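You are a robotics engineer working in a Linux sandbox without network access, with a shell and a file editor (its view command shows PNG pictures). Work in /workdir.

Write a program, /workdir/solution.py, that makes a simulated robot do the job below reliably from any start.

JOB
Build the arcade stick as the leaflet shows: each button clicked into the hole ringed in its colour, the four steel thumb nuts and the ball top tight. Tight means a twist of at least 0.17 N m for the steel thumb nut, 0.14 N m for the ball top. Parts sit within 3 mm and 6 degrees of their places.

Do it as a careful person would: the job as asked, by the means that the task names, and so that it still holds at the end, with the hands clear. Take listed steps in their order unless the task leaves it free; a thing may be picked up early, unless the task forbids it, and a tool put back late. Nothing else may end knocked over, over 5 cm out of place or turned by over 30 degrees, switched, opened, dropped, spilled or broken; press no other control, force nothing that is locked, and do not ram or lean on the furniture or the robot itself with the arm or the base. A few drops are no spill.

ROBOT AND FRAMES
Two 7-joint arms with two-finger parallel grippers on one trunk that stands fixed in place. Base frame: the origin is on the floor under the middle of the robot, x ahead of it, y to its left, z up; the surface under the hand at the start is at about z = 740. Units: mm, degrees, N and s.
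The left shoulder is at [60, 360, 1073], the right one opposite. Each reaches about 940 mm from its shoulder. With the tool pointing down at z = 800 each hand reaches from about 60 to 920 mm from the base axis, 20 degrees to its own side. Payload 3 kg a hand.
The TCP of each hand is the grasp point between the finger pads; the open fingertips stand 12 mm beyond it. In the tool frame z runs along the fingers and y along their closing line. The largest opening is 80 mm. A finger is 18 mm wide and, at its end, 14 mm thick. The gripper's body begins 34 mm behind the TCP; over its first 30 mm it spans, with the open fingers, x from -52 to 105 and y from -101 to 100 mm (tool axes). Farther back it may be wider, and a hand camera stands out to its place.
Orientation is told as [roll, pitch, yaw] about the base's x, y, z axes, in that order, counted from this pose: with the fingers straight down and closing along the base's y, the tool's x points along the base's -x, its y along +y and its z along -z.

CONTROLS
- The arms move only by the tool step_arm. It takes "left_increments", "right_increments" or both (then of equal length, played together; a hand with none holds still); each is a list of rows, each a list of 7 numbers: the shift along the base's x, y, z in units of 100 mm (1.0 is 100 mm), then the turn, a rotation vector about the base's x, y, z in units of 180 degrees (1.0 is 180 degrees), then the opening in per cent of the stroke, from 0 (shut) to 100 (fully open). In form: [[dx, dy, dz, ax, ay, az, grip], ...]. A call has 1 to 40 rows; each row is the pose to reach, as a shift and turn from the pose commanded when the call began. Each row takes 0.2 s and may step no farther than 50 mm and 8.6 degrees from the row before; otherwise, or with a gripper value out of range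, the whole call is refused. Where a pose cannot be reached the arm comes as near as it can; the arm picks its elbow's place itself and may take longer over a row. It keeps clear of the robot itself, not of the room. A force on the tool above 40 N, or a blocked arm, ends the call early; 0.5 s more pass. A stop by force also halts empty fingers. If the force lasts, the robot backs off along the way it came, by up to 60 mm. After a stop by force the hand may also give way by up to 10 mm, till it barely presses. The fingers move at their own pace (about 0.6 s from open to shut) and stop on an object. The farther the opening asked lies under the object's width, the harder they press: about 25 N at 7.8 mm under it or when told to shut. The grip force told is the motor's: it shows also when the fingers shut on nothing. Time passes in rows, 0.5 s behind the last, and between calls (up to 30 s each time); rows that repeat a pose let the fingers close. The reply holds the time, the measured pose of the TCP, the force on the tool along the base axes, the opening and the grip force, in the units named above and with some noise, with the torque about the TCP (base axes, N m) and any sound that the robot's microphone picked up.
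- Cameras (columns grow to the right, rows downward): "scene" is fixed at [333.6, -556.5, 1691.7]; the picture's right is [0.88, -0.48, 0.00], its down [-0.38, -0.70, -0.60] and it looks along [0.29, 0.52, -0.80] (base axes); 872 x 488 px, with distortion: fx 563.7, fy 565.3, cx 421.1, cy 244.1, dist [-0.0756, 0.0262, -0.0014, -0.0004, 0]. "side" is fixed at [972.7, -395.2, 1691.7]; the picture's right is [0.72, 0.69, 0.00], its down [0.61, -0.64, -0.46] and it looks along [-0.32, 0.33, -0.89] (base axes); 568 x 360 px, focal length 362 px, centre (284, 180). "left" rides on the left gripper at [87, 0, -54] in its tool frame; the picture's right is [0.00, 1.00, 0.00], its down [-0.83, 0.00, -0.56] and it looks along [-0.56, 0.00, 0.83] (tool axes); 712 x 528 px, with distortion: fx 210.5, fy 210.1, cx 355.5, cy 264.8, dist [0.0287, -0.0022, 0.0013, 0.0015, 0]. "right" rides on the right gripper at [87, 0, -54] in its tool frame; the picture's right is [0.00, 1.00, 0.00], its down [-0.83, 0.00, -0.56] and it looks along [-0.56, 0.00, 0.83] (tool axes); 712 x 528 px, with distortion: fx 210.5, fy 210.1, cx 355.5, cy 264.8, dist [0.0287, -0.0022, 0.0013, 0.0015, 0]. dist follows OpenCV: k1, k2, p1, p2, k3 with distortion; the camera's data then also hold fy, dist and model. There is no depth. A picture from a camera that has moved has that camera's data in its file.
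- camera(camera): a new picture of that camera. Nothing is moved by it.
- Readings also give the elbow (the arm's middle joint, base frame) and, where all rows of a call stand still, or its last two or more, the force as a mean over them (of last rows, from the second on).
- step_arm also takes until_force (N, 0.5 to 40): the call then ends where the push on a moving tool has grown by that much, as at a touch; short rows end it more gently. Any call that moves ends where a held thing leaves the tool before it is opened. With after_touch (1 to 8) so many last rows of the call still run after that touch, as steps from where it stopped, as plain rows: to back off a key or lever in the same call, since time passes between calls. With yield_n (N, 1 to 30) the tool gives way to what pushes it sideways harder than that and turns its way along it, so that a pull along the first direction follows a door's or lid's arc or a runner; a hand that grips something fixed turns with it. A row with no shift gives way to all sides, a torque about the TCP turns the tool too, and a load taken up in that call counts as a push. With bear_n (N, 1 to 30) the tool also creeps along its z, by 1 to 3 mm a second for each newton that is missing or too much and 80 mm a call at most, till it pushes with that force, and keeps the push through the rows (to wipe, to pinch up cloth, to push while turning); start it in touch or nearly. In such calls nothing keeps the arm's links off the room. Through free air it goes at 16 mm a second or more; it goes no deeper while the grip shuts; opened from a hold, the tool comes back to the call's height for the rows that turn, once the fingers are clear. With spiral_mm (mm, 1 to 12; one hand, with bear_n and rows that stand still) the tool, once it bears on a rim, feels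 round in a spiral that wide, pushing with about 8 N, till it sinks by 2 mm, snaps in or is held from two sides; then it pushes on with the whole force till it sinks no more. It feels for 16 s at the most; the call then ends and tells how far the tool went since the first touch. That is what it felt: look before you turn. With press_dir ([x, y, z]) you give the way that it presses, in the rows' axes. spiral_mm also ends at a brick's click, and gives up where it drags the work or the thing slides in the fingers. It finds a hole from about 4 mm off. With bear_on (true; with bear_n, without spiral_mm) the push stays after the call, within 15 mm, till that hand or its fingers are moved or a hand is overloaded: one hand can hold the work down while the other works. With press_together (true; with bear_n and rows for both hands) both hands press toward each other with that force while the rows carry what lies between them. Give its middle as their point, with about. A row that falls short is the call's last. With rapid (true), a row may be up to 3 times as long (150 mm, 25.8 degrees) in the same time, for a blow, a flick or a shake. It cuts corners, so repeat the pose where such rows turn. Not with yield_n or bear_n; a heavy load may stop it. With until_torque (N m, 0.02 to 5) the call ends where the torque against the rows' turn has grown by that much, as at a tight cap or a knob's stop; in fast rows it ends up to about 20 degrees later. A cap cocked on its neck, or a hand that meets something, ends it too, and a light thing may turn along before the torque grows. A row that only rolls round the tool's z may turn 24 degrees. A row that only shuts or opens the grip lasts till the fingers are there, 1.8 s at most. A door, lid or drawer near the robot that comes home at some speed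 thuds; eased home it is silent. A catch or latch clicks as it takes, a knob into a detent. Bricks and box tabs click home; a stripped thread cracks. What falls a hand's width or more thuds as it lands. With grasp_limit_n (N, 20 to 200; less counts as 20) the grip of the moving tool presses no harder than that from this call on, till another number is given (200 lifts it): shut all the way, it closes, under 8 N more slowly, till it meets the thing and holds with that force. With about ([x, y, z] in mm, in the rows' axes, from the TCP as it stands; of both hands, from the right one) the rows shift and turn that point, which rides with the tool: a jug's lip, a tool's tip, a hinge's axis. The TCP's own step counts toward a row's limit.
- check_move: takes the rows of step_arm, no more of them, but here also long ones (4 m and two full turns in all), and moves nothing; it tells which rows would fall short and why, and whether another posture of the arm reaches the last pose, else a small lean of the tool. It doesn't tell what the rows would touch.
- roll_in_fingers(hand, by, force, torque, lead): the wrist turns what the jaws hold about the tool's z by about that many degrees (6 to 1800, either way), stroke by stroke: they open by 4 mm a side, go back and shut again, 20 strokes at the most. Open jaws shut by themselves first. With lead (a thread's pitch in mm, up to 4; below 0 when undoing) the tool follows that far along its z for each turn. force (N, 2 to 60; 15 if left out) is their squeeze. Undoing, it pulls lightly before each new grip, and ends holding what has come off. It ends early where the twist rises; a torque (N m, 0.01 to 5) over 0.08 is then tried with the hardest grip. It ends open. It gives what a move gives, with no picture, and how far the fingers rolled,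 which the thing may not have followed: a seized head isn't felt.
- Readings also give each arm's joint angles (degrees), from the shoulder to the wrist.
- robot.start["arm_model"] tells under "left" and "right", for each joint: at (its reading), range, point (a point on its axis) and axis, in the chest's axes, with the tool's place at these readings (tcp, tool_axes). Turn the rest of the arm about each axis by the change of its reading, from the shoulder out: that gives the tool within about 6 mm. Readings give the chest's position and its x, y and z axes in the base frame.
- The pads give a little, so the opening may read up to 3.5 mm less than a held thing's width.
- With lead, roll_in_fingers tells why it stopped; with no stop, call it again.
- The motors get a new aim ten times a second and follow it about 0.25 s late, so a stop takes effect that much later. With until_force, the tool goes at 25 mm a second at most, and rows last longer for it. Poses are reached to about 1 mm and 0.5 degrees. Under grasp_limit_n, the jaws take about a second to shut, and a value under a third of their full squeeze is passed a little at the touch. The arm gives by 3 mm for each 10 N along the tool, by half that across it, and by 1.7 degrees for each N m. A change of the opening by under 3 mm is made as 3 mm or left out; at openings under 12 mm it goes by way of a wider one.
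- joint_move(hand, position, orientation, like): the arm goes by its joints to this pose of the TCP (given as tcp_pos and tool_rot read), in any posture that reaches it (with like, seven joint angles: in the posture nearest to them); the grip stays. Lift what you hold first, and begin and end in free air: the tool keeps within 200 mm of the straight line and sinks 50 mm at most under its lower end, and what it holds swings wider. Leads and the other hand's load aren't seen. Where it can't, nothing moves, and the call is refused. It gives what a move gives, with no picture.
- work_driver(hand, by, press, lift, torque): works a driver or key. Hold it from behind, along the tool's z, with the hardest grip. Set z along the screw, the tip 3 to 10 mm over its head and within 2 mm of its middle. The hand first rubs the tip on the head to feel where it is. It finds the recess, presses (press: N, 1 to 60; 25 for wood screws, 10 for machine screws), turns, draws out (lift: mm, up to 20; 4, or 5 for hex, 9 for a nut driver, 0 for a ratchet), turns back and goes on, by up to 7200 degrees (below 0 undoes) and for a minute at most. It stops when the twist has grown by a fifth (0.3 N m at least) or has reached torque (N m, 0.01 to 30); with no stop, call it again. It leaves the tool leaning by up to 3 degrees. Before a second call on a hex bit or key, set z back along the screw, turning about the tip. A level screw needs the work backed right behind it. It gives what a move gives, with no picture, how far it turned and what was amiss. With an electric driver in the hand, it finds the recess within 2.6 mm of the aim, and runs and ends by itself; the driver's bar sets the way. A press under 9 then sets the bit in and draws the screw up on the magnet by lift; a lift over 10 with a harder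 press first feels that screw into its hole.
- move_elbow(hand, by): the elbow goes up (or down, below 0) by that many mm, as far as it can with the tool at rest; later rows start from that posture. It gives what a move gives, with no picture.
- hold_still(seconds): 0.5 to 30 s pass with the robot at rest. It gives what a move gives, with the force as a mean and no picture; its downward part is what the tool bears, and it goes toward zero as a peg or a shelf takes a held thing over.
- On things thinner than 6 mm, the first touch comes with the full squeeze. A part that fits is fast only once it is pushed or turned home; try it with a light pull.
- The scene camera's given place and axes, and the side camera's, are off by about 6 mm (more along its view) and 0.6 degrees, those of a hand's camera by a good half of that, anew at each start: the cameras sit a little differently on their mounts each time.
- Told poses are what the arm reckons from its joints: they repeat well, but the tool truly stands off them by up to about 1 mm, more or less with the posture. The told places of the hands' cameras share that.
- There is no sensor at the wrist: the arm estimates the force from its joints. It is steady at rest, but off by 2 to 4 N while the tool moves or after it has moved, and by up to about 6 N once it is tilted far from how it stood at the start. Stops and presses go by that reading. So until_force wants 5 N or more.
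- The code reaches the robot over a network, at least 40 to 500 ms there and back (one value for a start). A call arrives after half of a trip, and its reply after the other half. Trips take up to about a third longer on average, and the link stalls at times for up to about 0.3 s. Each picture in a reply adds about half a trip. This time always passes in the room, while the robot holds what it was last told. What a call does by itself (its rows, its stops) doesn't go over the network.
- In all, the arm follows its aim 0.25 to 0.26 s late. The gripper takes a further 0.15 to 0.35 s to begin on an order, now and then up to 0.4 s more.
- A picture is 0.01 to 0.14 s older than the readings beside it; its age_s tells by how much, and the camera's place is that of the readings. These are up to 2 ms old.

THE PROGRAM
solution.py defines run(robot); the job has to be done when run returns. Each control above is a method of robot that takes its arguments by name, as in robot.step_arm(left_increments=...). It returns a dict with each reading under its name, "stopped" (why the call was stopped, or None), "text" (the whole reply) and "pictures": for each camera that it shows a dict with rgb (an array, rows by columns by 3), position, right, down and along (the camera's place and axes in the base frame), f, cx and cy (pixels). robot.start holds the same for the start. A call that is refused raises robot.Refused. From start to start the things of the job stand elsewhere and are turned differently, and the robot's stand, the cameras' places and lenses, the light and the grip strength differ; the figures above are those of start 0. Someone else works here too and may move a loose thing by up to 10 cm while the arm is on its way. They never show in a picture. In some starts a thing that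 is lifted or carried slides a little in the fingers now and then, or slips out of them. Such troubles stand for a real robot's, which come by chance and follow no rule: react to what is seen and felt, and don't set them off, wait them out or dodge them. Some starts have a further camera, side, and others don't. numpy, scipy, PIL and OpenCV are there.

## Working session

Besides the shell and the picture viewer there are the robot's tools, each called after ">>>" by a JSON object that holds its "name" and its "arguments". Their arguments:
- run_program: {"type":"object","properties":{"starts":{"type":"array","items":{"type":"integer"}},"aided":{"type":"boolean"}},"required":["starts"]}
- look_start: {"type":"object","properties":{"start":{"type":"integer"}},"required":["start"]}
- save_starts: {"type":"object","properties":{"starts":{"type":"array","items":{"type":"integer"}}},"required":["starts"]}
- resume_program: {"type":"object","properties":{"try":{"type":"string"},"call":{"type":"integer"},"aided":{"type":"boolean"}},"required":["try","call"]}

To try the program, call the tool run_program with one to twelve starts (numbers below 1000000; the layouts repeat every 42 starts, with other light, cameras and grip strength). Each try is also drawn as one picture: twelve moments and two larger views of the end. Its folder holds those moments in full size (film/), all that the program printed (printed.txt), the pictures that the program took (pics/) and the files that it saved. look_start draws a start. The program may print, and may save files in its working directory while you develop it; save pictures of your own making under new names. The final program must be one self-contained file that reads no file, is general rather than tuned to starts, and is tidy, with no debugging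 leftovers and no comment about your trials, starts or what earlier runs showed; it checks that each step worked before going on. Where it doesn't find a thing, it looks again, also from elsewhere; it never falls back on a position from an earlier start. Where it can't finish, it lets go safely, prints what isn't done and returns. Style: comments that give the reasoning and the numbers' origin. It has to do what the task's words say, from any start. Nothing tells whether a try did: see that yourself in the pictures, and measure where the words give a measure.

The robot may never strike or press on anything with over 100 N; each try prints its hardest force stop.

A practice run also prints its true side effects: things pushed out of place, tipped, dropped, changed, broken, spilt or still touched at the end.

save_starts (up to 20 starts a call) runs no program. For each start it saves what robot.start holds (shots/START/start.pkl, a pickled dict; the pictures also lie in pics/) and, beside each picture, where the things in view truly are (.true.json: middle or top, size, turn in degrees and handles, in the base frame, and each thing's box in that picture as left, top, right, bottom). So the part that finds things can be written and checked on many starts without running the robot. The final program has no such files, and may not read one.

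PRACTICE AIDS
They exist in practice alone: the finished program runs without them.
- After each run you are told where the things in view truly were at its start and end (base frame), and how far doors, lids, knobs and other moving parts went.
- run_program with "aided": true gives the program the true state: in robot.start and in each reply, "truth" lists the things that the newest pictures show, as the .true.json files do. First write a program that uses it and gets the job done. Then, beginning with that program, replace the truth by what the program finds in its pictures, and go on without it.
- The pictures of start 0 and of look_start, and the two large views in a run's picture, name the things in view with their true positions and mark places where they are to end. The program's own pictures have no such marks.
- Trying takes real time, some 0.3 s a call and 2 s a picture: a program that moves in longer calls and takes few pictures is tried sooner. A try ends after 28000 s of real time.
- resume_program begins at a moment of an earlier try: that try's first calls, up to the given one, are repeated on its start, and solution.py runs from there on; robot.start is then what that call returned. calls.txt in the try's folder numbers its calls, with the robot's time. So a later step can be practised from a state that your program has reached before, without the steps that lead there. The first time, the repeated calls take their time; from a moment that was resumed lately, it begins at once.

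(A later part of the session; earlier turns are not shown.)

```bash
cd /workdir/dev; cat src/a_geometry.py src/b_models.py
```

```text
"""Builds the arcade stick in the leaflet's order, with the two hand cameras as its eyes.

Every part is a small solid model that is fitted to the edges in the pictures. A grasp is
chosen by reach and by clearance from all known things; the held part and its place are then
measured in one picture, and the part is set in by touch. Units: mm, degrees, N, N m.
"""
import collections
import copy
import dataclasses
import functools
import itertools
import math

import cv2
import numpy as np
from scipy.ndimage import maximum_filter1d
from scipy.optimize import linear_sum_assignment
from scipy.spatial.transform import Rotation

TABLE_Z = 740.0
UP = np.array([0.0, 0.0, 1.0])


# ---------------------------------------------------------------- poses (4 x 4 matrices)

def shift(x, y, z):
    pose = np.eye(4)
    pose[:3, 3] = x, y, z
    return pose


def turn(x, y, z):
    """The pose that turns by this rotation vector."""
    pose = np.eye(4)
    pose[:3, :3] = cv2.Rodrigues(np.radians([float(x), float(y), float(z)]))[0]
    return pose


def upright(x, y, z, yaw=0.0):
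    return shift(x, y, z) @ turn(0, 0, yaw)


def inverse(pose):
    return np.linalg.inv(pose)


def carry(pose, points):
    return np.asarray(points, float) @ pose[:3, :3].T + pose[:3, 3]


def yaw_of(pose):
    return math.degrees(math.atan2(pose[1, 0] - pose[0, 1], pose[0, 0] + pose[1, 1]))


def tilt_of(pose):
    return math.degrees(math.acos(np.clip(pose[2, 2], -1, 1)))


def rotvec_of(pose):
    return Rotation.from_matrix(pose[:3, :3]).as_rotvec(degrees=True)


def wrap(angle, period=360.0):
    return (angle + period / 2) % period - period / 2


def gap(a, b):
    """The level distance between two poses."""
    return float(np.linalg.norm(a[:2, 3] - b[:2, 3]))


def unit(vectors):
    return vectors / np.maximum(np.linalg.norm(vectors, axis=-1, keepdims=True), 1e-9)


# ---------------------------------------------------------------- solid models
# A curve is a pair of arrays: points on it, and its directions there.

def circle(x, y, z, radius):
    angles = np.linspace(0, 2 * np.pi, int(np.clip(2.6 * radius, 12, 36)), endpoint=False)
    cos, sin = np.cos(angles), np.sin(angles)
    return (np.stack([x + radius * cos, y + radius * sin, z + 0 * cos], 1),
            np.stack([-sin, cos, 0 * cos], 1))


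def line(start, end):
    start, end = np.array(start, float), np.array(end, float)
    count = int(np.clip(1.2 * math.sqrt(np.linalg.norm(end - start)), 1, 20))
    share = np.linspace(0.05, 0.95, 2 * count + 1)[1::2, None]
    return start + share * (end - start), np.tile(unit(end - start), (count, 1))


def join(curves):
    return tuple(np.concatenate(arrays) for arrays in zip(*curves))


def rectangle(x0, x1, y0, y1, z):
    corners = [(x0, y0, z), (x1, y0, z), (x1, y1, z), (x0, y1, z)]
    return join(line(corners[k - 1], corners[k]) for k in range(4))


def span(low, high, step):
    return np.linspace(low, high, int(math.ceil((high - low) / step)) + 1)


def grid(*axes):
    return np.stack(np.meshgrid(*axes, indexing="ij"), -1).reshape(-1, len(axes))


def slab(start, way, low, high):
    """The stretch of the rays start + t * way that lies between low and high."""
    way = np.where(np.abs(way) < 1e-9, 1e-9, way)
    first, second = (low - start) / way, (high - start) / way
    return np.minimum(first, second), np.maximum(first, second)


class Box:
    def __init__(self, x0, x1, y0, y1, z0, z1):
        self.low = np.array([min(x0, x1), min(y0, y1), min(z0, z1)], float)
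        self.high = np.array([max(x0, x1), max(y0, y1), max(z0, z1)], float)
        self.corners = grid(*zip(self.low, self.high))

    def edges(self, eye):
        """Its silhouette: the edges at which a face toward the eye meets one that is turned away."""
        facing = np.where(self.corners == self.low, eye < self.low, eye > self.high)
        return join(line(a, b) for (a, faces), (b, _) in itertools.combinations(zip(self.corners, facing), 2)
                    if np.count_nonzero(a != b) == 1 and np.count_nonzero(faces[a == b]) == 1)

    def hides(self, points, eye, grow):
        enter, leave = slab(points, eye - points, self.low - grow, self.high + grow)
        return np.maximum(enter.max(1), 0) < np.minimum(leave.min(1), 1)

    def filling(self, step):
        return grid(*(span(low, high, step) for low, high in zip(self.low, self.high)))

    def distance(self, points):
        beyond = np.maximum(self.low - points, points - self.high)
        return np.linalg.norm(np.maximum(beyond, 0), axis=1) + np.minimum(beyond.max(1), 0)


class Cylinder:
    """An upright cylinder; its radius may be smaller by taper at the bottom."""

    def __init__(self, radius, z0, z1, x=0.0, y=0.0, taper=0.0):
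        self.radius, self.foot, self.z0, self.z1 = radius, radius - taper, z0, z1
        self.axis = np.array([x, y], float)

    def edges(self, eye):
        curves = [circle(*self.axis, self.z0, self.foot), circle(*self.axis, self.z1, self.radius)]
        way = eye[:2] - self.axis
        if np.linalg.norm(way) > 1.2 * self.radius:
            aside = math.acos(self.radius / np.linalg.norm(way))
            for angle in math.atan2(way[1], way[0]) + np.array([-aside, aside]):
                out = np.array([math.cos(angle), math.sin(angle)])
                curves.append(line((*self.axis + self.foot * out, self.z0), (*self.axis + self.radius * out, self.z1)))
        return join(curves)

    def hides(self, points, eye, grow):
        way, off = eye - points, points[:, :2] - self.axis
        enter, leave = slab(points[:, 2], way[:, 2], self.z0 - grow, self.z1 + grow)
        enter, leave = np.maximum(enter, 0), np.minimum(leave, 1)
        nearest = -(off * way[:, :2]).sum(1) / np.maximum((way[:, :2] ** 2).sum(1), 1e-9)
        miss = np.linalg.norm(off + np.clip(nearest, enter, leave)[:, None] * way[:, :2], axis=1)
        return (enter < leave) & (miss < self.foot + grow)

    def filling(self, step):
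        rings = [circle(*self.axis, z, radius)[0] for z in span(self.z0, self.z1, step)
                 for radius in span(0, np.interp(z, (self.z0, self.z1), (self.foot, self.radius)), step)[1:]]
        return np.concatenate(rings)


class Sphere:
    """A ball with its middle at height z, and a flat at 0."""

    def __init__(self, radius, z):
        self.radius, self.middle = radius, np.array([0.0, 0.0, z])

    def edges(self, eye):
        way = eye - self.middle
        along, share = unit(way), self.radius / np.linalg.norm(way)
        across = unit(np.cross(along, [1.0, 0.0, 0.0] if abs(along[0]) < 0.7 else [0.0, 1.0, 0.0]))
        axes = np.array([across, np.cross(along, across), along])
        points, ways = circle(0, 0, self.radius * share, self.radius * math.sqrt(1 - share ** 2))
        return self.middle + points @ axes, ways @ axes

    def hides(self, points, eye, grow):
        way, off = eye - points, points - self.middle
        nearest = np.clip(-(off * way).sum(1) / (way ** 2).sum(1), 0, 1)
        return np.linalg.norm(off + nearest[:, None] * way, axis=1) < self.radius + grow

    def filling(self, step):
        heights = span(-self.middle[2], self.radius, step)
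        return np.concatenate([circle(0, 0, self.middle[2] + z, math.sqrt(self.radius ** 2 - z ** 2))[0]
                               for z in heights])


class Shape:
    """Solids, which hide things and are kept clear of, and the curves that pictures show of them:
    the marks, and the edges of those solids that are drawn (all, unless told otherwise)."""

    def __init__(self, solids, marks=(), drawn=None):
        self.solids, self.marks = list(solids), list(marks)
        self.drawn = self.solids if drawn is None else drawn

    def hides(self, points, eye, grow):
        hidden = np.zeros(len(points), bool)
        for solid in self.solids:
            hidden |= solid.hides(points, eye, grow)
        return hidden

    def outline(self, eye):
        """The curves that an eye at this point of the shape's own frame sees."""
        curves = self.marks + [solid.edges(eye) for solid in self.drawn]
        points, ways = join(curves)
        seen = ~self.hides(points, eye, -0.15)
        return points[seen], ways[seen]

    def cloud(self):
        """Points all through the solids, close enough that no finger fits between them."""
        return np.concatenate([solid.filling(4.0) for solid in self.solids])

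    def steady(self):
        """The tilt from which it surely falls back on its foot: somewhat under that at which it tips over."""
        foot = self.cloud[self.cloud[:, 2] < self.cloud[:, 2].min() + 0.1]
        tips = math.degrees(math.atan2(foot[:, :2].max(0).min(), self.cloud[:, 2].mean()))
        return max(0.75 * tips, tips - 10)

    def laid(self, turned):
        """The pose in which it is turned so, with its middle over the origin and its lowest point at z = 0."""
        cloud = carry(turned, self.cloud)
        return shift(*-cloud[:, :2].mean(0), -cloud[:, 2].min()) @ turned


# ---------------------------------------------------------------- the parts
# Sizes measured on the kit. Each frame has its origin under the part's middle, z up.

STUDS = [(x, y) for x in (-112, 112) for y in (-67, 67)]
LEVER_HOLE = (-76, -4)
BIG_HOLES = [(-18, 8), (-18, -30), (20, 20), (20, -18), (58, 20), (58, -18), (96, 14), (96, -24)]
SMALL_HOLES = [(-8, 58), (26, 58)]
RIM_Z = 46.0          # top of the case's walls, on which the panel lies
PANEL_TOP = 4.0
STUD_TOP = 58.5
PITCH = 1.0           # of the studs' threads and the lever's
SHAFT_TOP = 81.0      # tip of the lever's thread over its own foot
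BALL_MIDDLE = 16.0
WASHER_PEG = (-66, 0, 22)       # its top, on the tray


def case_shape():
    walls = [Box(-125, 125, side * 77, side * 80, 0, RIM_Z) for side in (-1, 1)]
    walls += [Box(side * 122, side * 125, -80, 80, 0, RIM_Z) for side in (-1, 1)]
    posts = [Box(x / 112 * 102, x / 112 * 122, y / 67 * 57, y / 67 * 77, 0, RIM_Z) for x, y in STUDS]
    studs = [Cylinder(3, RIM_Z, STUD_TOP, x, y) for x, y in STUDS]
    marks = [rectangle(-125, 125, -80, 80, RIM_Z), rectangle(4, 86, -24, 14, 6.4)]     # rim, grey plate
    marks += [circle(x, -5, 14.3, 5) for x in (12, 78)]           # the board's standoffs
    return Shape(walls + posts + studs + [Box(-122, 122, -77, 77, 0, 6)], marks, drawn=studs)


def panel_shape():
    marks = [circle(x, y, PANEL_TOP, 18) for x, y in BIG_HOLES]     # the coloured rings
    marks += [circle(x, y, PANEL_TOP, 11.8) for x, y in SMALL_HOLES + [LEVER_HOLE]]
    marks += [circle(x, y, PANEL_TOP, 3.5) for x, y in STUDS]
    marks.append(rectangle(-142, 142, -80, 80, PANEL_TOP))
    return Shape([Box(-142, 142, -80, 80, 0, PANEL_TOP)], marks, drawn=[])


def button_shape(body, flange, plunger):
    """Body, flange and plunger, with their rounded rims where pictures show them; the top is at 30."""
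    return Shape([Cylinder(body, 0.9, 22.6, taper=1.5), Cylinder(flange, 22.6, 24), Cylinder(plunger, 24, 29)])


def tray_shape():
    """The wooden tray, with pegs for the washer and the sleeve and two rails for the board."""
    props = [Cylinder(5, 6, 22, -66), Cylinder(3.3, 6, 21, -22), Box(22, 27, -12, 12, 6, 15), Box(64, 69, -12, 12, 6, 15)]
    return Shape([Box(-95, 95, -35, 35, 0, 6)] + props, [rectangle(-95, 95, -35, 35, 6)], drawn=props)


def rest_shape():
    """Two blocks and a flat bar between them, in the frame of the panel that lies on them."""
    return Shape([Box(side * 115, side * 129, -56, 56, -26, 0) for side in (-1, 1)] + [Box(-116, 116, -17, 17, -26, -20)])


def board_shape():
    """The circuit board with its USB socket and its long connector."""
    sockets = [(10, 21.8, 1.7, 17.2, 12), (-22, 22, -15.8, -9, 10)]
    solids = [Box(-40, 40, -18, 18, 0, 1.7)] + [Box(*plan, 1.7, top) for *plan, top in sockets]
    marks = [circle(-33, 0, 1.7, 1.9), circle(33, 0, 1.7, 2.9)] + [rectangle(*socket) for socket in sockets]
    return Shape(solids, marks, drawn=solids[:1])


def lever_shape():
    """A box of switches between two plates, the collar, the shaft and its thread."""
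    solids = [Box(-28, 28, -28, 28, 0, 25.5), Cylinder(10.5, 25.5, 33), Cylinder(4.5, 33, 73), Cylinder(3, 73, SHAFT_TOP)]
    return Shape(solids, [rectangle(-28, 28, -28, 28, z) for z in (0, 3, 25.5)], drawn=solids[2:])


TABLE, RED, YELLOW, BLUE, DARK, PALE, WOOD, UNSEEN = range(8)       # kinds of colour in a picture


@dataclasses.dataclass(eq=False)
class Kind:
    name: str
    count: int
    shape: Shape
    colours: tuple      # what its pixels look like; the first is the commonest
    size: tuple         # length and width seen from above; no width for a round thing
    levels: tuple       # heights over its foot that its body fills
    feet: tuple = (0,)  # heights over the table at which it may be found
    tilts: tuple = (0,)     # in which it may come to rest after a fall


def button_kind(name, colour):
    levels = (25,) if colour == PALE else (10, 23)      # a white one's sides take on the table's tint
    return Kind(name + " button", 2, button_shape(14.6, 16.5, 12.2), (colour,), (31, 0), levels, tilts=(0, 81, 180))


CASE = Kind("case", 1, case_shape(), (DARK, PALE), (250, 160), (4, 44))
PANEL = Kind("panel", 1, panel_shape(), (PALE, DARK), (284, 160), (4,), feet=(26, 0))
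TRAY = Kind("tray", 1, tray_shape(), (WOOD, DARK, BLUE), (190, 70), (6,))
BOARD = Kind("board", 1, board_shape(), (BLUE, PALE, DARK), (80, 36), (2,), feet=(2, 9, 16))
LEVER = Kind("lever", 1, lever_shape(), (PALE, DARK), (56, 56), (10, 25), tilts=(0, 90, 115, 130))
NUT = Kind("thumb nut", 4, Shape([Cylinder(8, 0, 3.5), Cylinder(11, 3.5, 12.7)], [circle(0, 0, 12.7, 2.8)]),
           (PALE, DARK), (22, 0), (7, 12), tilts=(0, 90, 180))
SLEEVE = Kind("sleeve", 1, Shape([Cylinder(6.6, 0, 34.8)], [circle(0, 0, 34.8, 4.7)]), (DARK,), (13.5, 0), (10, 30),
              feet=(0, 6), tilts=(0, 90))
WASHER = Kind("washer", 1, Shape([Cylinder(19, 0, 2)], [circle(0, 0, 2, 7.3)]), (DARK,), (38, 0), (2,), feet=(16, 6, 0))
BALL = Kind("ball top", 1, Shape([Sphere(16.85, BALL_MIDDLE)]), (RED,), (34, 0), (16,))
SMALL_BUTTON = Kind("black button", 2, button_shape(11.6, 13.5, 9.4), (DARK,), (25, 0), (10, 23), tilts=(0, 81, 180))
BUTTONS = {colour: button_kind(name, colour)
           for name, colour in (("red", RED), ("yellow", YELLOW), ("blue", BLUE), ("white", PALE))}
LEAFLET = Kind("leaflet", 1, Shape([Box(-150, 150, -210, 210, -2, 0)], [rectangle(-150, 150, -210, 210, 0)], drawn=[]),
               (PALE,), (310, 420), (0,))
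PANEL_REST = Kind("panel's rest", 1, rest_shape(), (DARK,), (0, 0), (0,))
KINDS = [CASE, PANEL, TRAY, BOARD, LEVER, *BUTTONS.values(), SMALL_BUTTON, BALL, NUT, SLEEVE, WASHER]
FLOORS = {CASE: 6.0, PANEL: PANEL_TOP, TRAY: 6.0}       # level faces on which other things may lie


@dataclasses.dataclass(eq=False)
class Part:
    kind: Kind
    pose: np.ndarray
    score: float = 1.0

    @property
    def shape(self):
        return self.kind.shape

    @property
    def middle(self):
        return carry(self.pose, self.shape.cloud.mean(0))

    def covers(self, point):
        """Whether a point lies over or under it."""
        (x, y, _), (length, width) = np.abs(carry(inverse(self.pose), point)), self.kind.size
        return (x < length / 2 and y < width / 2) if width else math.hypot(x, y) < length / 2 + 3


def floor_under(parts, x, y):
    return max((part.pose[2, 3] + FLOORS[part.kind] for part in parts
                if part.kind in FLOORS and part.covers((x, y, TABLE_Z))), default=TABLE_Z)


# ---------------------------------------------------------------- the gripper, in the tool's frame

TIP = 12.0      # the fingertips stand this far beyond the TCP


@functools.lru_cache(maxsize=64)
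def finger_boxes(opening):
    """Each finger is 14 thick at its pad and flares to 26 on its way up to the body."""
    half = opening / 2
    return [Box(-9, 9, side * (half + inner), side * (half + outer), z0, z1) for side in (-1, 1)
            for inner, outer, z0, z1 in ((0, 14.3, -5.2, TIP), (6, 19, -11, -5.2), (10, 23, -17, -11), (12, 26.3, -36, -17))]


def finger_shape(opening):
    """What hides things from the hand's camera, which sees a pad end 9.6 beyond the TCP."""
    boxes = copy.deepcopy(finger_boxes(opening))
    for box in boxes:
        box.high[2] = min(box.high[2], 9.6)
    return Shape(boxes + [Box(-60, 33, -102, 102, -120, -37)])


def pad_shape(opening):
    """The dark pads' clearest edges: toward the finger, at the tip and at the far upper corner."""
    edges = [((8.4, 1.5, 9.6), (8.4, 8, 9.6)), ((8.4, 9.4, -4), (8.4, 9.4, 8.5)),
             ((-7.5, 8, -5.8), (7.5, 8, -5.8)), ((-8.4, 1.5, -5.8), (-8.4, 7.5, -5.8))]
    ends = np.array(edges) + [0, opening / 2, 0]
    return Shape([], [line(*pair * [1, side, 1]) for pair in ends for side in (-1, 1)])
```

```bash
cd /workdir/dev; cat src/c_vision.py
```

```text
# ---------------------------------------------------------------- pictures

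def camera_pose(picture):
    pose = shift(*picture["position"])
    pose[:3, :3] = Rotation.from_matrix(np.array([picture[k] for k in ("right", "down", "along")]).T).as_matrix()
    return pose


def tints(image):
    """Logarithms of red over green, of blue over green, and of green: shade changes only the last."""
    logs = np.log(image + 4)
    return logs[..., 0] - logs[..., 1], logs[..., 2] - logs[..., 1], logs[..., 1]


class View:
    """One picture of a hand's camera, with the tool's pose and opening at that moment."""

    def __init__(self, picture, tool, mount, opening, table_tint=None):
        self.rgb, self.tool, self.opening = np.ascontiguousarray(picture["rgb"]), tool, opening
        self.focus = np.array([picture["f"], picture.get("fy", picture["f"])], float)
        self.centre = np.array([picture["cx"], picture["cy"]]) - 0.5    # told from the pixel's corner
        self.lens = np.array(picture.get("dist", np.zeros(5)), float)
        self.image = cv2.GaussianBlur(self.rgb.astype(np.float32), (0, 0), 0.6)
        self.fingers = finger_shape(opening)
        self.mount_at(mount)
        self.table_tint = self.commonest_tint() if table_tint is None else table_tint

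    def mount_at(self, mount):
        self.camera = self.tool @ mount
        self.eye = self.camera[:3, 3]

    def from_tool(self):
        """The same picture with the tool's frame for a world, to fit what rides in the hand."""
        other = copy.copy(self)
        other.tool = np.eye(4)
        other.mount_at(inverse(self.tool) @ self.camera)
        return other

    def project(self, points):
        local = (points - self.eye) @ self.camera[:3, :3]
        depth = np.maximum(local[..., 2], 1e-3)
        x, y = local[..., 0] / depth, local[..., 1] / depth
        k1, k2, p1, p2 = self.lens[:4]
        square = np.minimum(x * x + y * y, 9)       # beyond the picture the lens's model folds back
        radial = 1 + k1 * square + k2 * square ** 2
        return self.centre + self.focus * np.stack([x * radial + 2 * p1 * x * y + p2 * (square + 2 * x * x),
                                                    y * radial + 2 * p2 * x * y + p1 * (square + 2 * y * y)], -1)

    def rays(self, pixels):
        matrix = np.array([[self.focus[0], 0, self.centre[0]], [0, self.focus[1], self.centre[1]], [0, 0, 1]])
        flat = cv2.undistortPoints(np.asarray(pixels, float).reshape(-1, 1, 2), matrix, self.lens)[:, 0]
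        return unit(np.hstack([flat, np.ones((len(flat), 1))])) @ self.camera[:3, :3].T

    def commonest_tint(self):
        """The tint that most of the table top straight under the camera has."""
        points = grid(np.arange(0, 200, 5.0), np.arange(-150, 150, 5.0), [TABLE_Z]) + [*self.eye[:2], 0]
        red, blue, _ = tints(self.sample(self.project(points[self.sees(points)])))
        samples = np.stack([red, blue], 1)
        alike = np.abs(samples[:, None] - samples).max(2) < 0.02
        return np.median(samples[alike[alike.sum(1).argmax()]], axis=0)

    def colours(self):
        """Each pixel's kind of colour, judged against the table, which cancels light and cast."""
        red, blue, green = tints(cv2.GaussianBlur(self.image, (0, 0), 0.6))
        red, blue = red - self.table_tint[0], blue - self.table_tint[1]
        height, width = red.shape
        pixels = grid(np.arange(1.5, height, 4), np.arange(1.5, width, 4))[:, ::-1]
        covered = ~self.sees(self.eye + 1000 * self.rays(pixels), grow=1.5)
        covered = cv2.resize(covered.reshape(len(np.arange(1.5, height, 4)), -1).astype(np.uint8), (width, height))
        plain = (np.abs(red) < 0.03) & (np.abs(blue) < 0.03) & (covered == 0)
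        light = green - np.percentile(green[plain] if plain.sum() > 2000 else green, 65)
        black = (light < -1.3) | ((light < -0.55) & (blue > 0.04))      # shadows keep the table's tint
        return np.select([covered > 0, red > 0.45, blue < -0.6, blue - red > 0.5, black,
                          blue > 0.04, (red > 0.08) & (blue < -0.1)],
                         [UNSEEN, RED, YELLOW, BLUE, DARK, PALE, WOOD], TABLE).astype(np.uint8)

    def colours_at(self, points):
        height, width = self.colours.shape
        pixels = np.clip(self.project(points) + 0.5, 0, [width - 1, height - 1]).astype(int)
        return self.colours[pixels[..., 1], pixels[..., 0]]         # the picture's border is UNSEEN

    def inside(self, pixels, border):
        height, width = self.rgb.shape[:2]
        return ((pixels[..., 0] > border) & (pixels[..., 0] < width - 1 - border)
                & (pixels[..., 1] > border) & (pixels[..., 1] < height - 1 - border))

    def sees(self, points, others=(), grow=1.0):
        """Which points lie in the picture, hidden neither by the gripper nor by the other parts."""
        seen = self.inside(self.project(points), 6)
        for shape, pose in [(self.fingers, self.tool)] + [(part.shape, part.pose) for part in others]:
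            back = inverse(pose)
            seen &= ~shape.hides(carry(back, points), carry(back, self.eye), grow if shape is self.fingers else -0.3)
        return seen

    def sample(self, pixels, image=None):
        image = self.image if image is None else image
        flat = pixels.reshape(len(pixels), -1, 2).astype(np.float32)
        values = cv2.remap(image, flat, None, cv2.INTER_LINEAR, borderMode=cv2.BORDER_REPLICATE)
        return values.reshape(pixels.shape[:-1] + image.shape[2:])

    def normals(self, points, ways):
        """The pixels of a curve, and the directions across it in the picture."""
        pixels = self.project(points)
        along = unit(self.project(points + 0.05 * ways) - pixels)
        return pixels, np.stack([along[:, 1], -along[:, 0]], 1)

    def edge_offsets(self, pixels, normals, reach):
        """How far across the curve the clearest edge lies (pixels), and its contrast."""
        steps = np.arange(-reach - 0.75, reach + 0.76, 0.25)
        across = pixels[:, None] + steps[None, :, None] * normals[:, None]
        along = 0.8 * np.stack([-normals[:, 1], normals[:, 0]], 1)[:, None]
        profile = (self.sample(across - along) + self.sample(across) + self.sample(across + along)) / 3
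        contrast, steps = np.linalg.norm(profile[:, 4:] - profile[:, :-4], axis=2), steps[2:-2]
        before, middle, after = contrast[:, :-2], contrast[:, 1:-1], contrast[:, 2:]
        # Of two edges the nearer one wins, unless the farther is much the clearer.
        merit = np.where((middle >= before) & (middle > after), middle, 0) / (1 + (steps[1:-1] / reach) ** 2)
        pick = np.arange(len(pixels)), merit.argmax(1)
        bend = np.minimum(before[pick] - 2 * middle[pick] + after[pick], -1e-6)
        offsets = steps[1:-1][pick[1]] + 0.125 * (before[pick] - after[pick]) / bend
        return offsets, np.where(merit[pick] > 0, middle[pick], 0)


def visible_outline(shape, pose, view, others=()):
    points, ways = shape.outline(carry(inverse(pose), view.eye))
    points, ways = carry(pose, points), ways @ pose[:3, :3].T
    seen = view.sees(points, others)
    return points[seen], ways[seen]


def edge_strengths(shape, pose, view, shifts, others=(), across=0.7):
    """For each shift of a model and each point of its outline, from 0 to 1, how much the picture changes across it."""
    points, ways = visible_outline(shape, pose, view, others)
    if len(points) == 0:
        return np.zeros((len(shifts), 0))
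    aside, pixels = across * view.normals(points, ways)[1], view.project(points + shifts[:, None])
    contrast = np.linalg.norm(view.sample(pixels + aside) - view.sample(pixels - aside), axis=2)
    return contrast / (contrast + 20)


def slide(shape, pose, views, reach, others=()):
    """Tries level shifts of a model up to reach (mm) and takes the one with most edges under it."""
    shifts = grid(span(-reach, reach, 1.2), span(-reach, reach, 1.2), [0.0])
    merit = sum(edge_strengths(shape, pose, view, shifts, others).sum(1) for view in views)
    return shift(*shifts[np.argmax(merit - 1e-3 * np.linalg.norm(shifts, axis=1))]) @ pose


EDGE_CONTRAST = 5.0     # grey levels a pixel; the grain stays under half of it
PER_DEGREE = np.array([1, 1, 1, *[math.pi / 180] * 3])


def edge_rows(shape, pose, view, reach, pivot, others=()):
    """A row for each point of a model's outline: the pixels that it goes across itself for each mm
    of shift and each degree of turn about pivot, the pixels to the edge, and the edge's weight."""
    points, ways = visible_outline(shape, pose, view, others)
    if len(points) == 0:
        return np.zeros((0, 8))
    pixels, normals = view.normals(points, ways)
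    offset, contrast = view.edge_offsets(pixels, normals, reach)
    per_mm = np.stack([((view.project(points + 0.1 * axis) - pixels) * normals).sum(1) / 0.1 for axis in np.eye(3)], 1)
    return np.column_stack([np.hstack([per_mm, np.cross(points - pivot, per_mm)]) * PER_DEGREE,
                            offset, np.where(contrast > EDGE_CONTRAST, contrast / (contrast + 15), 0)])


def solve(rows, spread, moved, reach):
    """Least squares, with Cauchy's weights against wrong edges, for unknowns that lie within about
    spread of where they began and have moved so far. Gives the next step and the share of edges found."""
    slopes, offsets, weights = rows[:, :-2], rows[:, -2], rows[:, -1]
    step, scale, firmness = 0 * moved, max(0.35, reach / 4), np.maximum(spread, 1e-4) ** -2
    for _ in range(8):
        trust = weights / (1 + ((offsets - slopes @ step) / scale) ** 2) / (2 * scale) ** 2
        step = np.linalg.solve(slopes.T @ (trust[:, None] * slopes) + np.diag(firmness),
                               slopes.T @ (trust * offsets) - moved * firmness)
    return step, np.sum((weights > 0) & (np.abs(offsets - slopes @ step) < 0.8)) / max(len(rows), 1)


def nudged(pose, step):
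    return shift(*pose[:3, 3] + step[:3]) @ turn(*step[3:]) @ shift(*-pose[:3, 3]) @ pose


def fit(shape, pose, views, spread, reach=4.0, others=()):
    """Moves a model onto the edges in the views; gives its pose and the share of edges found.

    spread: how far it may be off in x, y, z and about x, y, z (base axes). reach: in pixels.
    """
    moved = np.zeros(6)
    for width in np.geomspace(reach, 1.5, 6):
        rows = np.vstack([edge_rows(shape, pose, view, width, pose[:3, 3], others) for view in views])
        step, found = solve(rows, spread, moved, width)
        pose, moved = nudged(pose, step), moved + step
    return pose, found
```

```bash
cd /workdir/dev; cat src/d_find.py
```

```text
# ---------------------------------------------------------------- finding things

CELL = 2.0
MAP_X, MAP_Y = np.arange(200, 1080, CELL), np.arange(-660, 660, CELL)


class Plan:
    """What the views show of level slices over the table, cell by cell."""

    def __init__(self, views):
        self.views, self.slices = views, {}

    def slice(self, height):
        """The colour that each view sees at each cell; beyond 62 degrees from plumb it sees too poorly."""
        if height not in self.slices:
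            layers = np.full((len(self.views), len(MAP_X), len(MAP_Y)), UNSEEN, np.uint8)
            cells = grid(MAP_X, MAP_Y, [TABLE_Z + height])
            for layer, view in zip(layers, self.views):
                near = np.linalg.norm(cells[:, :2] - view.eye[:2], axis=1) < 1.9 * (view.eye[2] - TABLE_Z - height)
                layer.ravel()[near] = view.colours_at(cells[near])
            self.slices[height] = layers
        return self.slices[height]

    def share(self, colours, heights):
        """Per cell, the share of sightings with one of these colours; a body fills all its heights."""
        shares = []
        for height in heights:
            layers = self.slice(height)
            shares.append(np.isin(layers, colours).sum(0) / np.maximum((layers != UNSEEN).sum(0), 1))
        return np.min(shares, axis=0).astype(np.float32)


def spots(share, ground, length, width, count, last_y):
    """The places and yaws at which a rectangle (with no width: a disc) is filled in the map
    share, and has the map ground around it."""
    rim = float(np.clip(0.25 * length, 6, 14))
    half = int((math.hypot(length, width or 0) / 2 + 1.5 * rim) / CELL)
    x, y = np.meshgrid(*[np.arange(-half, half + 1) * CELL] * 2, indexing="ij")
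    best, best_yaw = np.full(share.shape, -1, np.float32), np.zeros(share.shape, np.float32)
    for yaw in np.arange(0, 180, min(15.0, 900 / length)) if width else [0.0]:
        cos, sin = math.cos(math.radians(yaw)), math.sin(math.radians(yaw))
        beyond = (np.maximum(np.abs(x * cos + y * sin) - length / 2, np.abs(y * cos - x * sin) - width / 2)
                  if width else np.hypot(x, y) - length / 2)
        inner, outer = beyond < 0, (beyond > CELL) & (beyond < rim)
        match = cv2.filter2D(share, -1, inner / inner.sum()) * (0.1 + cv2.filter2D(ground, -1, outer / outer.sum()))
        best_yaw[match > best] = yaw
        best = np.maximum(best, match)
    found, best[:, MAP_Y > last_y] = [], -1
    while len(found) < count and best.max() > 0.15:
        i, j = np.unravel_index(best.argmax(), best.shape)
        found.append((MAP_X[i], MAP_Y[j], float(best_yaw[i, j])))
        cv2.circle(best, (int(j), int(i)), int(0.6 * max(width or length, 22) / CELL), -1.0, -1)
    return found


def body_points(part):
    """Points whose hull is the part's coloured body."""
    length, width = part.kind.size
    if width:
        return carry(part.pose, grid([-length / 2, 0, length / 2], [-width / 2, 0, width / 2], part.kind.levels))
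    return carry(part.pose, part.shape.cloud)


def best_views(views, part, others=()):
    """Up to three views that see the most of a part from nearest by."""
    points = body_points(part)
    points, ranked = points[::1 + len(points) // 40], []
    for view in views:
        seen = view.sees(points, others).mean()
        if seen > 0.4:
            ranked.append(((np.linalg.norm(view.eye - part.pose[:3, 3]) + gap(view.camera, part.pose)) / seen, view))
    ranked.sort(key=lambda pair: pair[0])
    return [view for cost, view in ranked[:3] if cost < 2 * ranked[0][0]]


def filling(any_colour, main_colour):
    """How well a part's colours fill a patch, from their shares of it; the main one has to make up 40 %."""
    return np.minimum(any_colour, 2.5 * main_colour)


def colour_match(part, view, others):
    """How well the part's colour fills its outline in a view and ends there, from 0 to 1."""
    pixels = np.clip(view.project(body_points(part)), -2000, 2000)
    outside = np.ones(view.colours.shape, np.uint8)
    cv2.fillConvexPoly(outside, cv2.convexHull(np.round(16 * pixels).astype(np.int32)), 0, shift=4)
    away, depth = cv2.distanceTransform(outside, cv2.DIST_L2, 3), np.linalg.norm(part.pose[:3, 3] - view.eye)

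    def colours_in(mask):
        rows, columns = (indices[::1 + mask.sum() // 1000] for indices in np.nonzero(mask))
        if others and len(rows):
            seen = view.sees(view.eye + depth * view.rays(np.stack([columns, rows], 1)), others)
            rows, columns = rows[seen], columns[seen]
        return view.colours[rows, columns]

    body = colours_in((cv2.dilate(outside, np.ones((3, 3))) == 0) & (view.colours != UNSEEN))
    around = colours_in((away > 2) & (away < 5) & (view.colours != UNSEEN))
    if len(body) < 12 or len(around) < 12:
        return 0.0
    main = part.kind.colours[0]
    filled = filling(np.isin(body, part.kind.colours).mean(), np.mean(body == main))
    blends_in = any(other.kind in FLOORS and other.kind.colours[0] == main and other.covers(part.middle) for other in others)
    return float(filled * (0.75 if blends_in else 1 - 0.6 * np.mean(around == main)))


def board_merit(views):
    """A function that rates poses of the board by the blue on it and beside it. Seen from the
    front its two sockets are not blue; its back is blue all over."""
    face, rim = grid(span(-37, 37, 7), span(-15, 15, 7), [1.7]), rectangle(-42, 42, -20, 20, 1.7)[0]
    sockets = np.concatenate([grid(span(-18, 18, 6), [-12.5], [10]), grid([13, 19], [5, 13], [12])])
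    bare = np.min([solid.distance(face) for solid in BOARD.shape.solids[1:]], axis=0) > 2
    points, beside = np.concatenate([face, rim, sockets]), np.full(len(rim), -1 / len(rim))
    front = np.concatenate([bare / bare.sum(), beside, np.full(len(sockets), -0.4 / len(sockets))])
    back = np.concatenate([np.full(len(face), 1 / len(face)), beside, np.zeros(len(sockets))])
    maps = [cv2.GaussianBlur((view.colours == BLUE).astype(np.float32), (0, 0), 1.0) for view in views]

    def merit(turns, places):
        moved, total = points @ turns.transpose(0, 2, 1) + places[:, None], 0
        for view, blue in zip(views, maps):
            facing = np.sum((view.eye - places) * turns[:, :, 2], axis=1, keepdims=True) > 0
            total += np.sum(view.sample(view.project(moved), blue) * np.where(facing, front, back), axis=1)
        return total
    return merit


def board_pose(place, views, fallen):
    """On the tray's rails the board lies any way round and askew by up to 35 degrees; after a fall
    it may lie anyhow. From each first guess, a cloud of random poses is drawn in on its best."""
    merit, chance, found = board_merit(views), np.random.default_rng(0), []
    rolls, askew, loose = (range(0, 360, 60), 180, 2) if fallen else ([0], 35, 1)
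    for yaw, roll in itertools.product(range(0, 360, 45), rolls):
        middle, spread = np.array([*place, yaw, 0, roll]), np.diag([12.0, 12, 5 * loose, 15, 13 * loose, 13 * loose]) ** 2
        for _ in range(12):
            tries = chance.multivariate_normal(middle, spread, 400)
            tries[:, 4:] = np.clip(tries[:, 4:], [-askew, roll - askew], [askew, roll + askew])
            merits = merit(Rotation.from_euler("ZYX", tries[:, 3:], degrees=True).as_matrix(), tries[:, :3])
            best = tries[np.argsort(-merits)[:50]]
            middle, spread = best.mean(0), 1.3 * np.cov(best.T)
        found.append((merits.max(), *middle))
    _, x, y, z, yaw, pitch, roll = max(found)
    return upright(x, y, z, yaw) @ turn(0, pitch, 0) @ turn(roll, 0, 0)


def examine(kind, pose, views, reach=6.0, others=()):
    """Fits a kind of part near a pose, and scores how much it looks like one."""
    views = best_views(views, Part(kind, pose), others)
    if not views:
        return Part(kind, pose, 0.0)
    toppled = tilt_of(pose) > 10 and kind is not BALL
    tilts = (toppled or kind in (BOARD, WASHER)) and len(views) > 1     # these two may lie askew on the tray
    spread = (reach, reach, 8, 15, 15) if tilts else (reach, reach, 0.5, 0.1, 0.1)
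    spread += (8 if kind.size[1] or toppled else 0,)
    pose = slide(kind.shape, pose, views, reach, others)
    if kind.size[1] or tilts:
        pose, _ = fit(kind.shape, pose, views, spread, 14 if toppled and kind is LEVER else 8, others)
    if kind is BOARD:       # its outline is the same after a half turn, its sockets are not
        both = np.array([pose, pose @ turn(0, 0, 180)])
        pose = both[board_merit(views)(both[:, :3, :3], both[:, :3, 3]).argmax()]
    part = Part(kind, fit(kind.shape, pose, views, spread, 3, others)[0])
    # The arm's own errors keep the views from agreeing to a pixel, so each is scored with some slack.
    edges = [fit(kind.shape, part.pose, [view], (0.7, 0.7, 0.7, 0.3, 0.3, 0.3), 2, others)[1] for view in views]
    colours = [colour_match(part, view, others) for view in views]
    part.score = float(np.median(edges) * np.median(colours))
    return part


def last_y(known):
    """Beyond the panel's place, to the case's left, stands other people's work with boards of its own."""
    return next((part.pose[1, 3] + 430 for part in known if part.kind is CASE), math.inf)


def board_guesses(plan, known, fallen):
    heights = (*BOARD.feet, 25, 35, 45) if fallen else BOARD.feet
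    blue = np.max([plan.share((BLUE,), [height]) for height in heights], axis=0)
    for x, y, _ in spots(blue, np.ones_like(blue), 70, 0, 3 + fallen, last_y(known)):   # two may be the blue buttons
        place = x, y, TABLE_Z + (22 if fallen else 12)
        views = best_views(plan.views, Part(BOARD, upright(*place)), [] if fallen else known)
        if views:
            yield board_pose(place, views, fallen)


def guesses(kind, plan, known):
    """Poses at which the plan has the colours and size of this kind of part, standing as it was laid out."""
    if kind is BOARD:
        yield from board_guesses(plan, known, False)
        return
    if kind is WASHER:      # on its peg it may hang at a slant, and half under the board
        for tray, yaw in itertools.product([part for part in known if part.kind is TRAY], range(0, 360, 90)):
            yield tray.pose @ upright(*WASHER_PEG, yaw) @ shift(0, 0, -4) @ turn(15, 0, 0)
    for foot in kind.feet:
        levels = [foot + level for level in kind.levels]
        nearby = cv2.blur(plan.share(kind.colours[:1], levels[-1:]), (int(kind.size[0] / 8),) * 2)
        share = np.minimum(plan.share(kind.colours, levels), 3 * nearby)
        ground = np.max([plan.share((TABLE, WOOD)[:1 if kind is TRAY else 2], [level]) for level in levels], axis=0)
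        for x, y, yaw in spots(share, ground, *kind.size, kind.count + (2 if kind.size[1] else 8), last_y(known)):
            pose = upright(x, y, TABLE_Z + foot, yaw)
            yield pose
            if kind in (CASE, PANEL, TRAY):
                yield pose @ turn(0, 0, 180)


def likely_tiles(kind, plan, known):
    """The tiles of 20 mm that show a kind's colour over their floor, with that floor's height."""
    @functools.cache
    def shows(height):
        shares = (cv2.blur(plan.share(colours, [height]), (4, 4)) for colours in (kind.colours, kind.colours[:1]))
        return cv2.dilate(filling(*shares), np.ones((10, 10)))

    near_table = cv2.blur(plan.share((TABLE, WOOD), [0]), (40, 40)) > 0.3
    for i, j in grid(np.arange(0, len(MAP_X), 10), np.arange(0, len(MAP_Y), 10)):
        x, y, floor = MAP_X[i], MAP_Y[j], floor_under(known, MAP_X[i], MAP_Y[j])
        heights = [2 * round((floor - TABLE_Z + level) / 2) for level in kind.levels]
        if (near_table[i, j] or floor > TABLE_Z) and y < last_y(known) and max(shows(z)[i, j] for z in heights) > 0.7:
            yield x, y, floor


def fallen_guesses(kind, plan, known):
    """Poses of a part that has fallen. On the panel a pale one hardly stands out by its colour, so
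    each way that it can lie is slid over all likely tiles, and rated by its edges and its colour.
    The best are kept for each way and each floor."""
    if kind is BOARD:
        return list(board_guesses(plan, known, True))
    lies = [kind.shape.laid(turn(0, 0, yaw) @ turn(tilt, 0, 0)) for tilt in kind.tilts
            for yaw in (range(0, 360, 24) if tilt % 180 else range(0, 90, 15) if kind.size[1] else [0])]
    shifts, tries = grid(span(-10, 10, 1.7), span(-10, 10, 1.7), [0.0]), collections.defaultdict(list)
    body = kind.shape.cloud[::1 + len(kind.shape.cloud) // 30]
    for place in likely_tiles(kind, plan, known):
        screens = [part for part in known if part.kind in (CASE, PANEL)]
        views = best_views(plan.views, Part(kind, shift(*place)), screens)
        for way, lie in enumerate(lies) if len(views) > 1 else []:      # one view alone is easily fooled
            pose = shift(*place) @ lie
            strengths = np.hstack([edge_strengths(kind.shape, pose, view, shifts, across=1.0) for view in views])
            seen = np.array([view.colours_at(carry(pose, body) + shifts[:, None]) for view in views])
            filled = filling(np.isin(seen, kind.colours).mean((0, 2)), np.mean(seen == kind.colours[0], axis=(0, 2)))
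            merit = strengths.sum(1) / (strengths.shape[1] + 30) * filled ** 2
            part = Part(kind, shift(*shifts[merit.argmax()]) @ pose, merit.max())
            if not any(coincide(part, other) for other in known):
                tries[way, place[2]].append(part)
    return [part.pose for found in tries.values() for part in sorted(found, key=lambda part: -part.score)[:1 + 20 // len(lies)]]


def is_sunk(part, known):
    """Whether it would reach into the table or the case's floor: the lever's box looks the same upside down."""
    floor = floor_under([other for other in known if other.kind is CASE], *part.middle[:2])
    return carry(part.pose, part.shape.cloud)[:, 2].min() < floor - 5


def turned_about(part, views, known, screens):
    """A part that has come to rest against something may lie at any slant and height. So from where
    its middle was found it is fitted in turns 22.5 degrees apart; gives the ones that fit best."""
    kind, views, fits = part.kind, best_views(views, part, screens), []
    if len(views) < 2:
        return []
    for tilt, roll in itertools.product(span(0, 180, 22.5), span(0, 67.5, 22.5) if kind.size[1] else [0]):
        for yaw in np.linspace(0, 360, max(1, round(16 * math.sin(math.radians(tilt)))), endpoint=False):
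            pose = upright(*part.middle, yaw) @ turn(tilt, 0, 0) @ turn(0, 0, roll) @ shift(*-kind.shape.cloud.mean(0))
            if not is_sunk(Part(kind, shift(0, 0, 10) @ pose), known):
                pose = slide(kind.shape, pose, views, kind.size[0] / 8, screens)
                fits.append(fit(kind.shape, pose, views, (6, 6, 6, 15, 15, 15), kind.size[0] / 4, screens))
    return [pose for pose, _ in sorted(fits, key=lambda pair: -pair[1])[:10]]


def overlaps(part, other):
    """Whether two findings claim the same place. As laid out only the tray and the panel's rest carry
    things, and the board may cover the washer."""
    if {TRAY, PANEL_REST} & {part.kind, other.kind} or {part.kind, other.kind} == {BOARD, WASHER}:
        return False
    return part.covers(other.pose[:3, 3]) or other.covers(part.pose[:3, 3])


def coincide(part, other):
    """Fallen parts may lie on any others but not in them, and what is seen on the leaflet is only a picture."""
    if other.kind is LEAFLET:
        return other.covers(part.middle)
    if other.kind is PANEL and part.kind is WASHER:     # a dark hole in its ring looks much like it
        return np.linalg.norm(carry(inverse(other.pose), part.middle)[:2] - BIG_HOLES, axis=1).min() < 6
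    if other.kind in (*FLOORS, PANEL_REST):
        return False
    nearest = np.linalg.norm(carry(other.pose, other.shape.cloud) - part.middle, axis=1).min()
    apart = (part.middle - other.middle)[:2 if part.kind.colours[0] == other.kind.colours[0] else 3]
    return nearest < 4 or np.linalg.norm(apart) < 15


GOOD_SCORE = 0.4


def find_fallen(kind, plan, known, screens):
    """Findings of a part that may lie anyhow. Where the likeliest spots fit poorly, all slants are tried there."""
    def findings(poses, reach):
        parts = [examine(kind, pose, plan.views, reach, screens) for pose in poses]
        parts = [part for part in parts if not any(coincide(part, other) for other in known) and not is_sunk(part, known)]
        return sorted(parts, key=lambda part: -part.score)

    found = left = findings([*guesses(kind, plan, known), *fallen_guesses(kind, plan, known)], 4 + kind.size[0] / 25)
    for _ in range(2 if len(kind.tilts) > 1 else 0):
        if left and left[0].score > 0.2 and max(part.score for part in found) < 0.65:
            slanted = findings(turned_about(left[0], plan.views, known, screens), 1.2)
            found = found + [part for part in slanted if part.score > left[0].score + 0.04]    # more freedom fits better anyway
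            left = [part for part in left if np.linalg.norm(part.middle - left[0].middle) > kind.size[0]]
    return found


def resembles(part, other):
    return part.kind is other.kind and np.linalg.norm(part.middle - other.middle) < 10 and tilt_of(inverse(other.pose) @ part.pose) < 40


def find_parts(views, kinds, known=(), fallen=False, ghosts=(), least=GOOD_SCORE):
    """The best findings of these kinds, no more than the kit has, clear of the known parts.
    ghosts: earlier findings where the fingers shut on nothing."""
    plan, parts, clash = Plan(views), list(known), coincide if fallen else overlaps
    for group in ([CASE], [PANEL], [TRAY, BOARD], KINDS[4:]):       # first those that hide others
        screens, findings = [part for part in parts if part.kind in (CASE, PANEL, BOARD)], []
        for kind in [kind for kind in group if kind in kinds]:
            if fallen and kind not in FLOORS:
                findings += find_fallen(kind, plan, parts, screens)
            else:
                poses = [pose for pose in guesses(kind, plan, parts) if not any(overlaps(Part(kind, pose), other) for other in parts)]
                findings += [examine(kind, pose, views, 4 + kind.size[0] / 25, screens) for pose in poses]
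        for part in findings:
            part.score *= 0.6 ** sum(resembles(part, ghost) for ghost in ghosts)
        for part in sorted(findings, key=lambda part: -part.score):
            wanted = sum(other.kind is part.kind for other in parts) < part.kind.count
            if wanted and part.score > least and not any(clash(part, other) for other in parts):
                parts.append(part)
    return parts[len(known):]


def rolled(ball, yaw, tilt):
    """The pose of the ball with its middle where it is, and its flat turned this far from straight down."""
    return upright(*carry(ball.pose, BALL_MIDDLE * UP), yaw) @ turn(tilt, 0, 0) @ shift(0, 0, -BALL_MIDDLE)


def find_hole(ball, views):
    """The ball's pose with its hole, 6 mm wide, where the views show a spot darker than all round it; or None."""
    poses = np.array([rolled(ball, yaw, tilt) for tilt in span(48, 180, 4)
                      for yaw in np.linspace(0, 360, 1 + int(90 * math.sin(math.radians(tilt))), endpoint=False)])
    rings = np.array([[carry(pose, circle(0, 0, 0, radius)[0]) for radius in (1.4, 4.6)] for pose in poses])
    merits, weights = [], []
    for view in views:
        inner, outer = view.sample(view.project(rings))[..., 0].transpose(1, 0, 2)
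        facing = np.sum(unit(poses[:, :3, 3] - view.eye) * poses[:, :3, 2], axis=1)
        merits.append(1 - inner.mean(1) / (np.percentile(outer, 20, axis=1) + 1))
        weights.append(np.maximum(facing - 0.3, 0) * view.sees(poses[:, :3, 3]))
    merit = np.sum(np.multiply(merits, weights), axis=0) / (np.sum(weights, axis=0) + 0.1)
    return poses[merit.argmax()] if merit.max() > 0.15 else None


def find_leaflet(plan, case):
    """The leaflet faces the robot behind the case and leans back by 25 degrees. Its foot is the
    line with table before it and paper behind it."""
    foot = np.roll(plan.share((TABLE,), [0]), 2, axis=0) * np.roll(plan.share((PALE,), [0]), -2, axis=0)
    foot = cv2.blur(foot, (int(LEAFLET.size[1] / CELL), 3))
    foot[:, np.abs(MAP_Y - case.pose[1, 3]) > 150] = foot[MAP_X < case.pose[0, 3] + 100] = 0
    i, j = np.unravel_index(foot.argmax(), foot.shape)
    if foot[i, j] < 0.25:
        return None
    pose = shift(MAP_X[i], MAP_Y[j], TABLE_Z) @ turn(0, -65, 0) @ shift(150, 0, 0)
    views = [view for view in plan.views if view.eye[0] > MAP_X[i] - 350]
    return Part(LEAFLET, fit(LEAFLET.shape, slide(LEAFLET.shape, pose, views, 15), views, (3, 3, 0, 0, 0, 0.1))[0])


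def calibrate(views, case):
    """The true place of a hand's camera in the tool's frame; its told place is several mm off.

    It is fitted to the finger pads and to the case, which lies level and at one spot in all the
    views. The unknowns: the scene's shift and turn in the tool's frame, the case's shift and
    yaw, and for each view the arm's own error.
    """
    def pads(view):
        bare = view.from_tool()
        bare.fingers = Shape([])
        return pad_shape(view.opening), np.eye(4), bare

    # The fingers have several edges side by side, so all shifts are tried before any is refined.
    shifts = grid(*[span(-12, 12, 1)] * 3)
    best = sum(edge_strengths(*pads(view), shifts, across=1.2).sum(1) for view in views).argmax()
    mount = shift(*-shifts[best]) @ inverse(views[0].tool) @ views[0].camera
    for view in views:
        view.mount_at(mount)
    near = [view for view in views if gap(view.camera, case) < 260]
    case = slide(CASE.shape, case, near, 16)
    spread = np.array([3, 3, 3, 0.4, 0.4, 0.4, 8, 8, 1, 2] + [0.3, 0.3, 0.3, 0.1, 0.1, 0.1] * len(near))
    moved = 0 * spread
    for reach in (6, 5, 4, 3, 2, 2, 1.5, 1.5):
        blocks = [np.insert(edge_rows(*pads(view), reach, 0), [6] * (len(spread) - 6), 0, axis=1) for view in views]
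        for k, view in enumerate(near):
            rows = edge_rows(CASE.shape, inverse(view.tool) @ case, view.from_tool(), reach, 0)
            shifts, turns = rows[:, :3] @ view.tool[:3, :3].T, rows[:, 3:6] @ view.tool[:3, :3].T
            yaws = turns[:, 2] + shifts @ np.cross(UP, (view.tool - case)[:3, 3]) * math.pi / 180
            blocks.append(np.column_stack([rows[:, :6], shifts, yaws, np.kron(np.eye(len(near))[k], rows[:, :6]), rows[:, 6:]]))
        moved[10:] = 0
        step, _ = solve(np.vstack(blocks), spread, moved, reach)
        mount, moved = inverse(nudged(np.eye(4), step[:6])) @ mount, moved + step
        case = nudged(case, np.insert(step[6:10], 3, [0, 0]))
        for view in views:
            view.mount_at(mount)
    return mount
```

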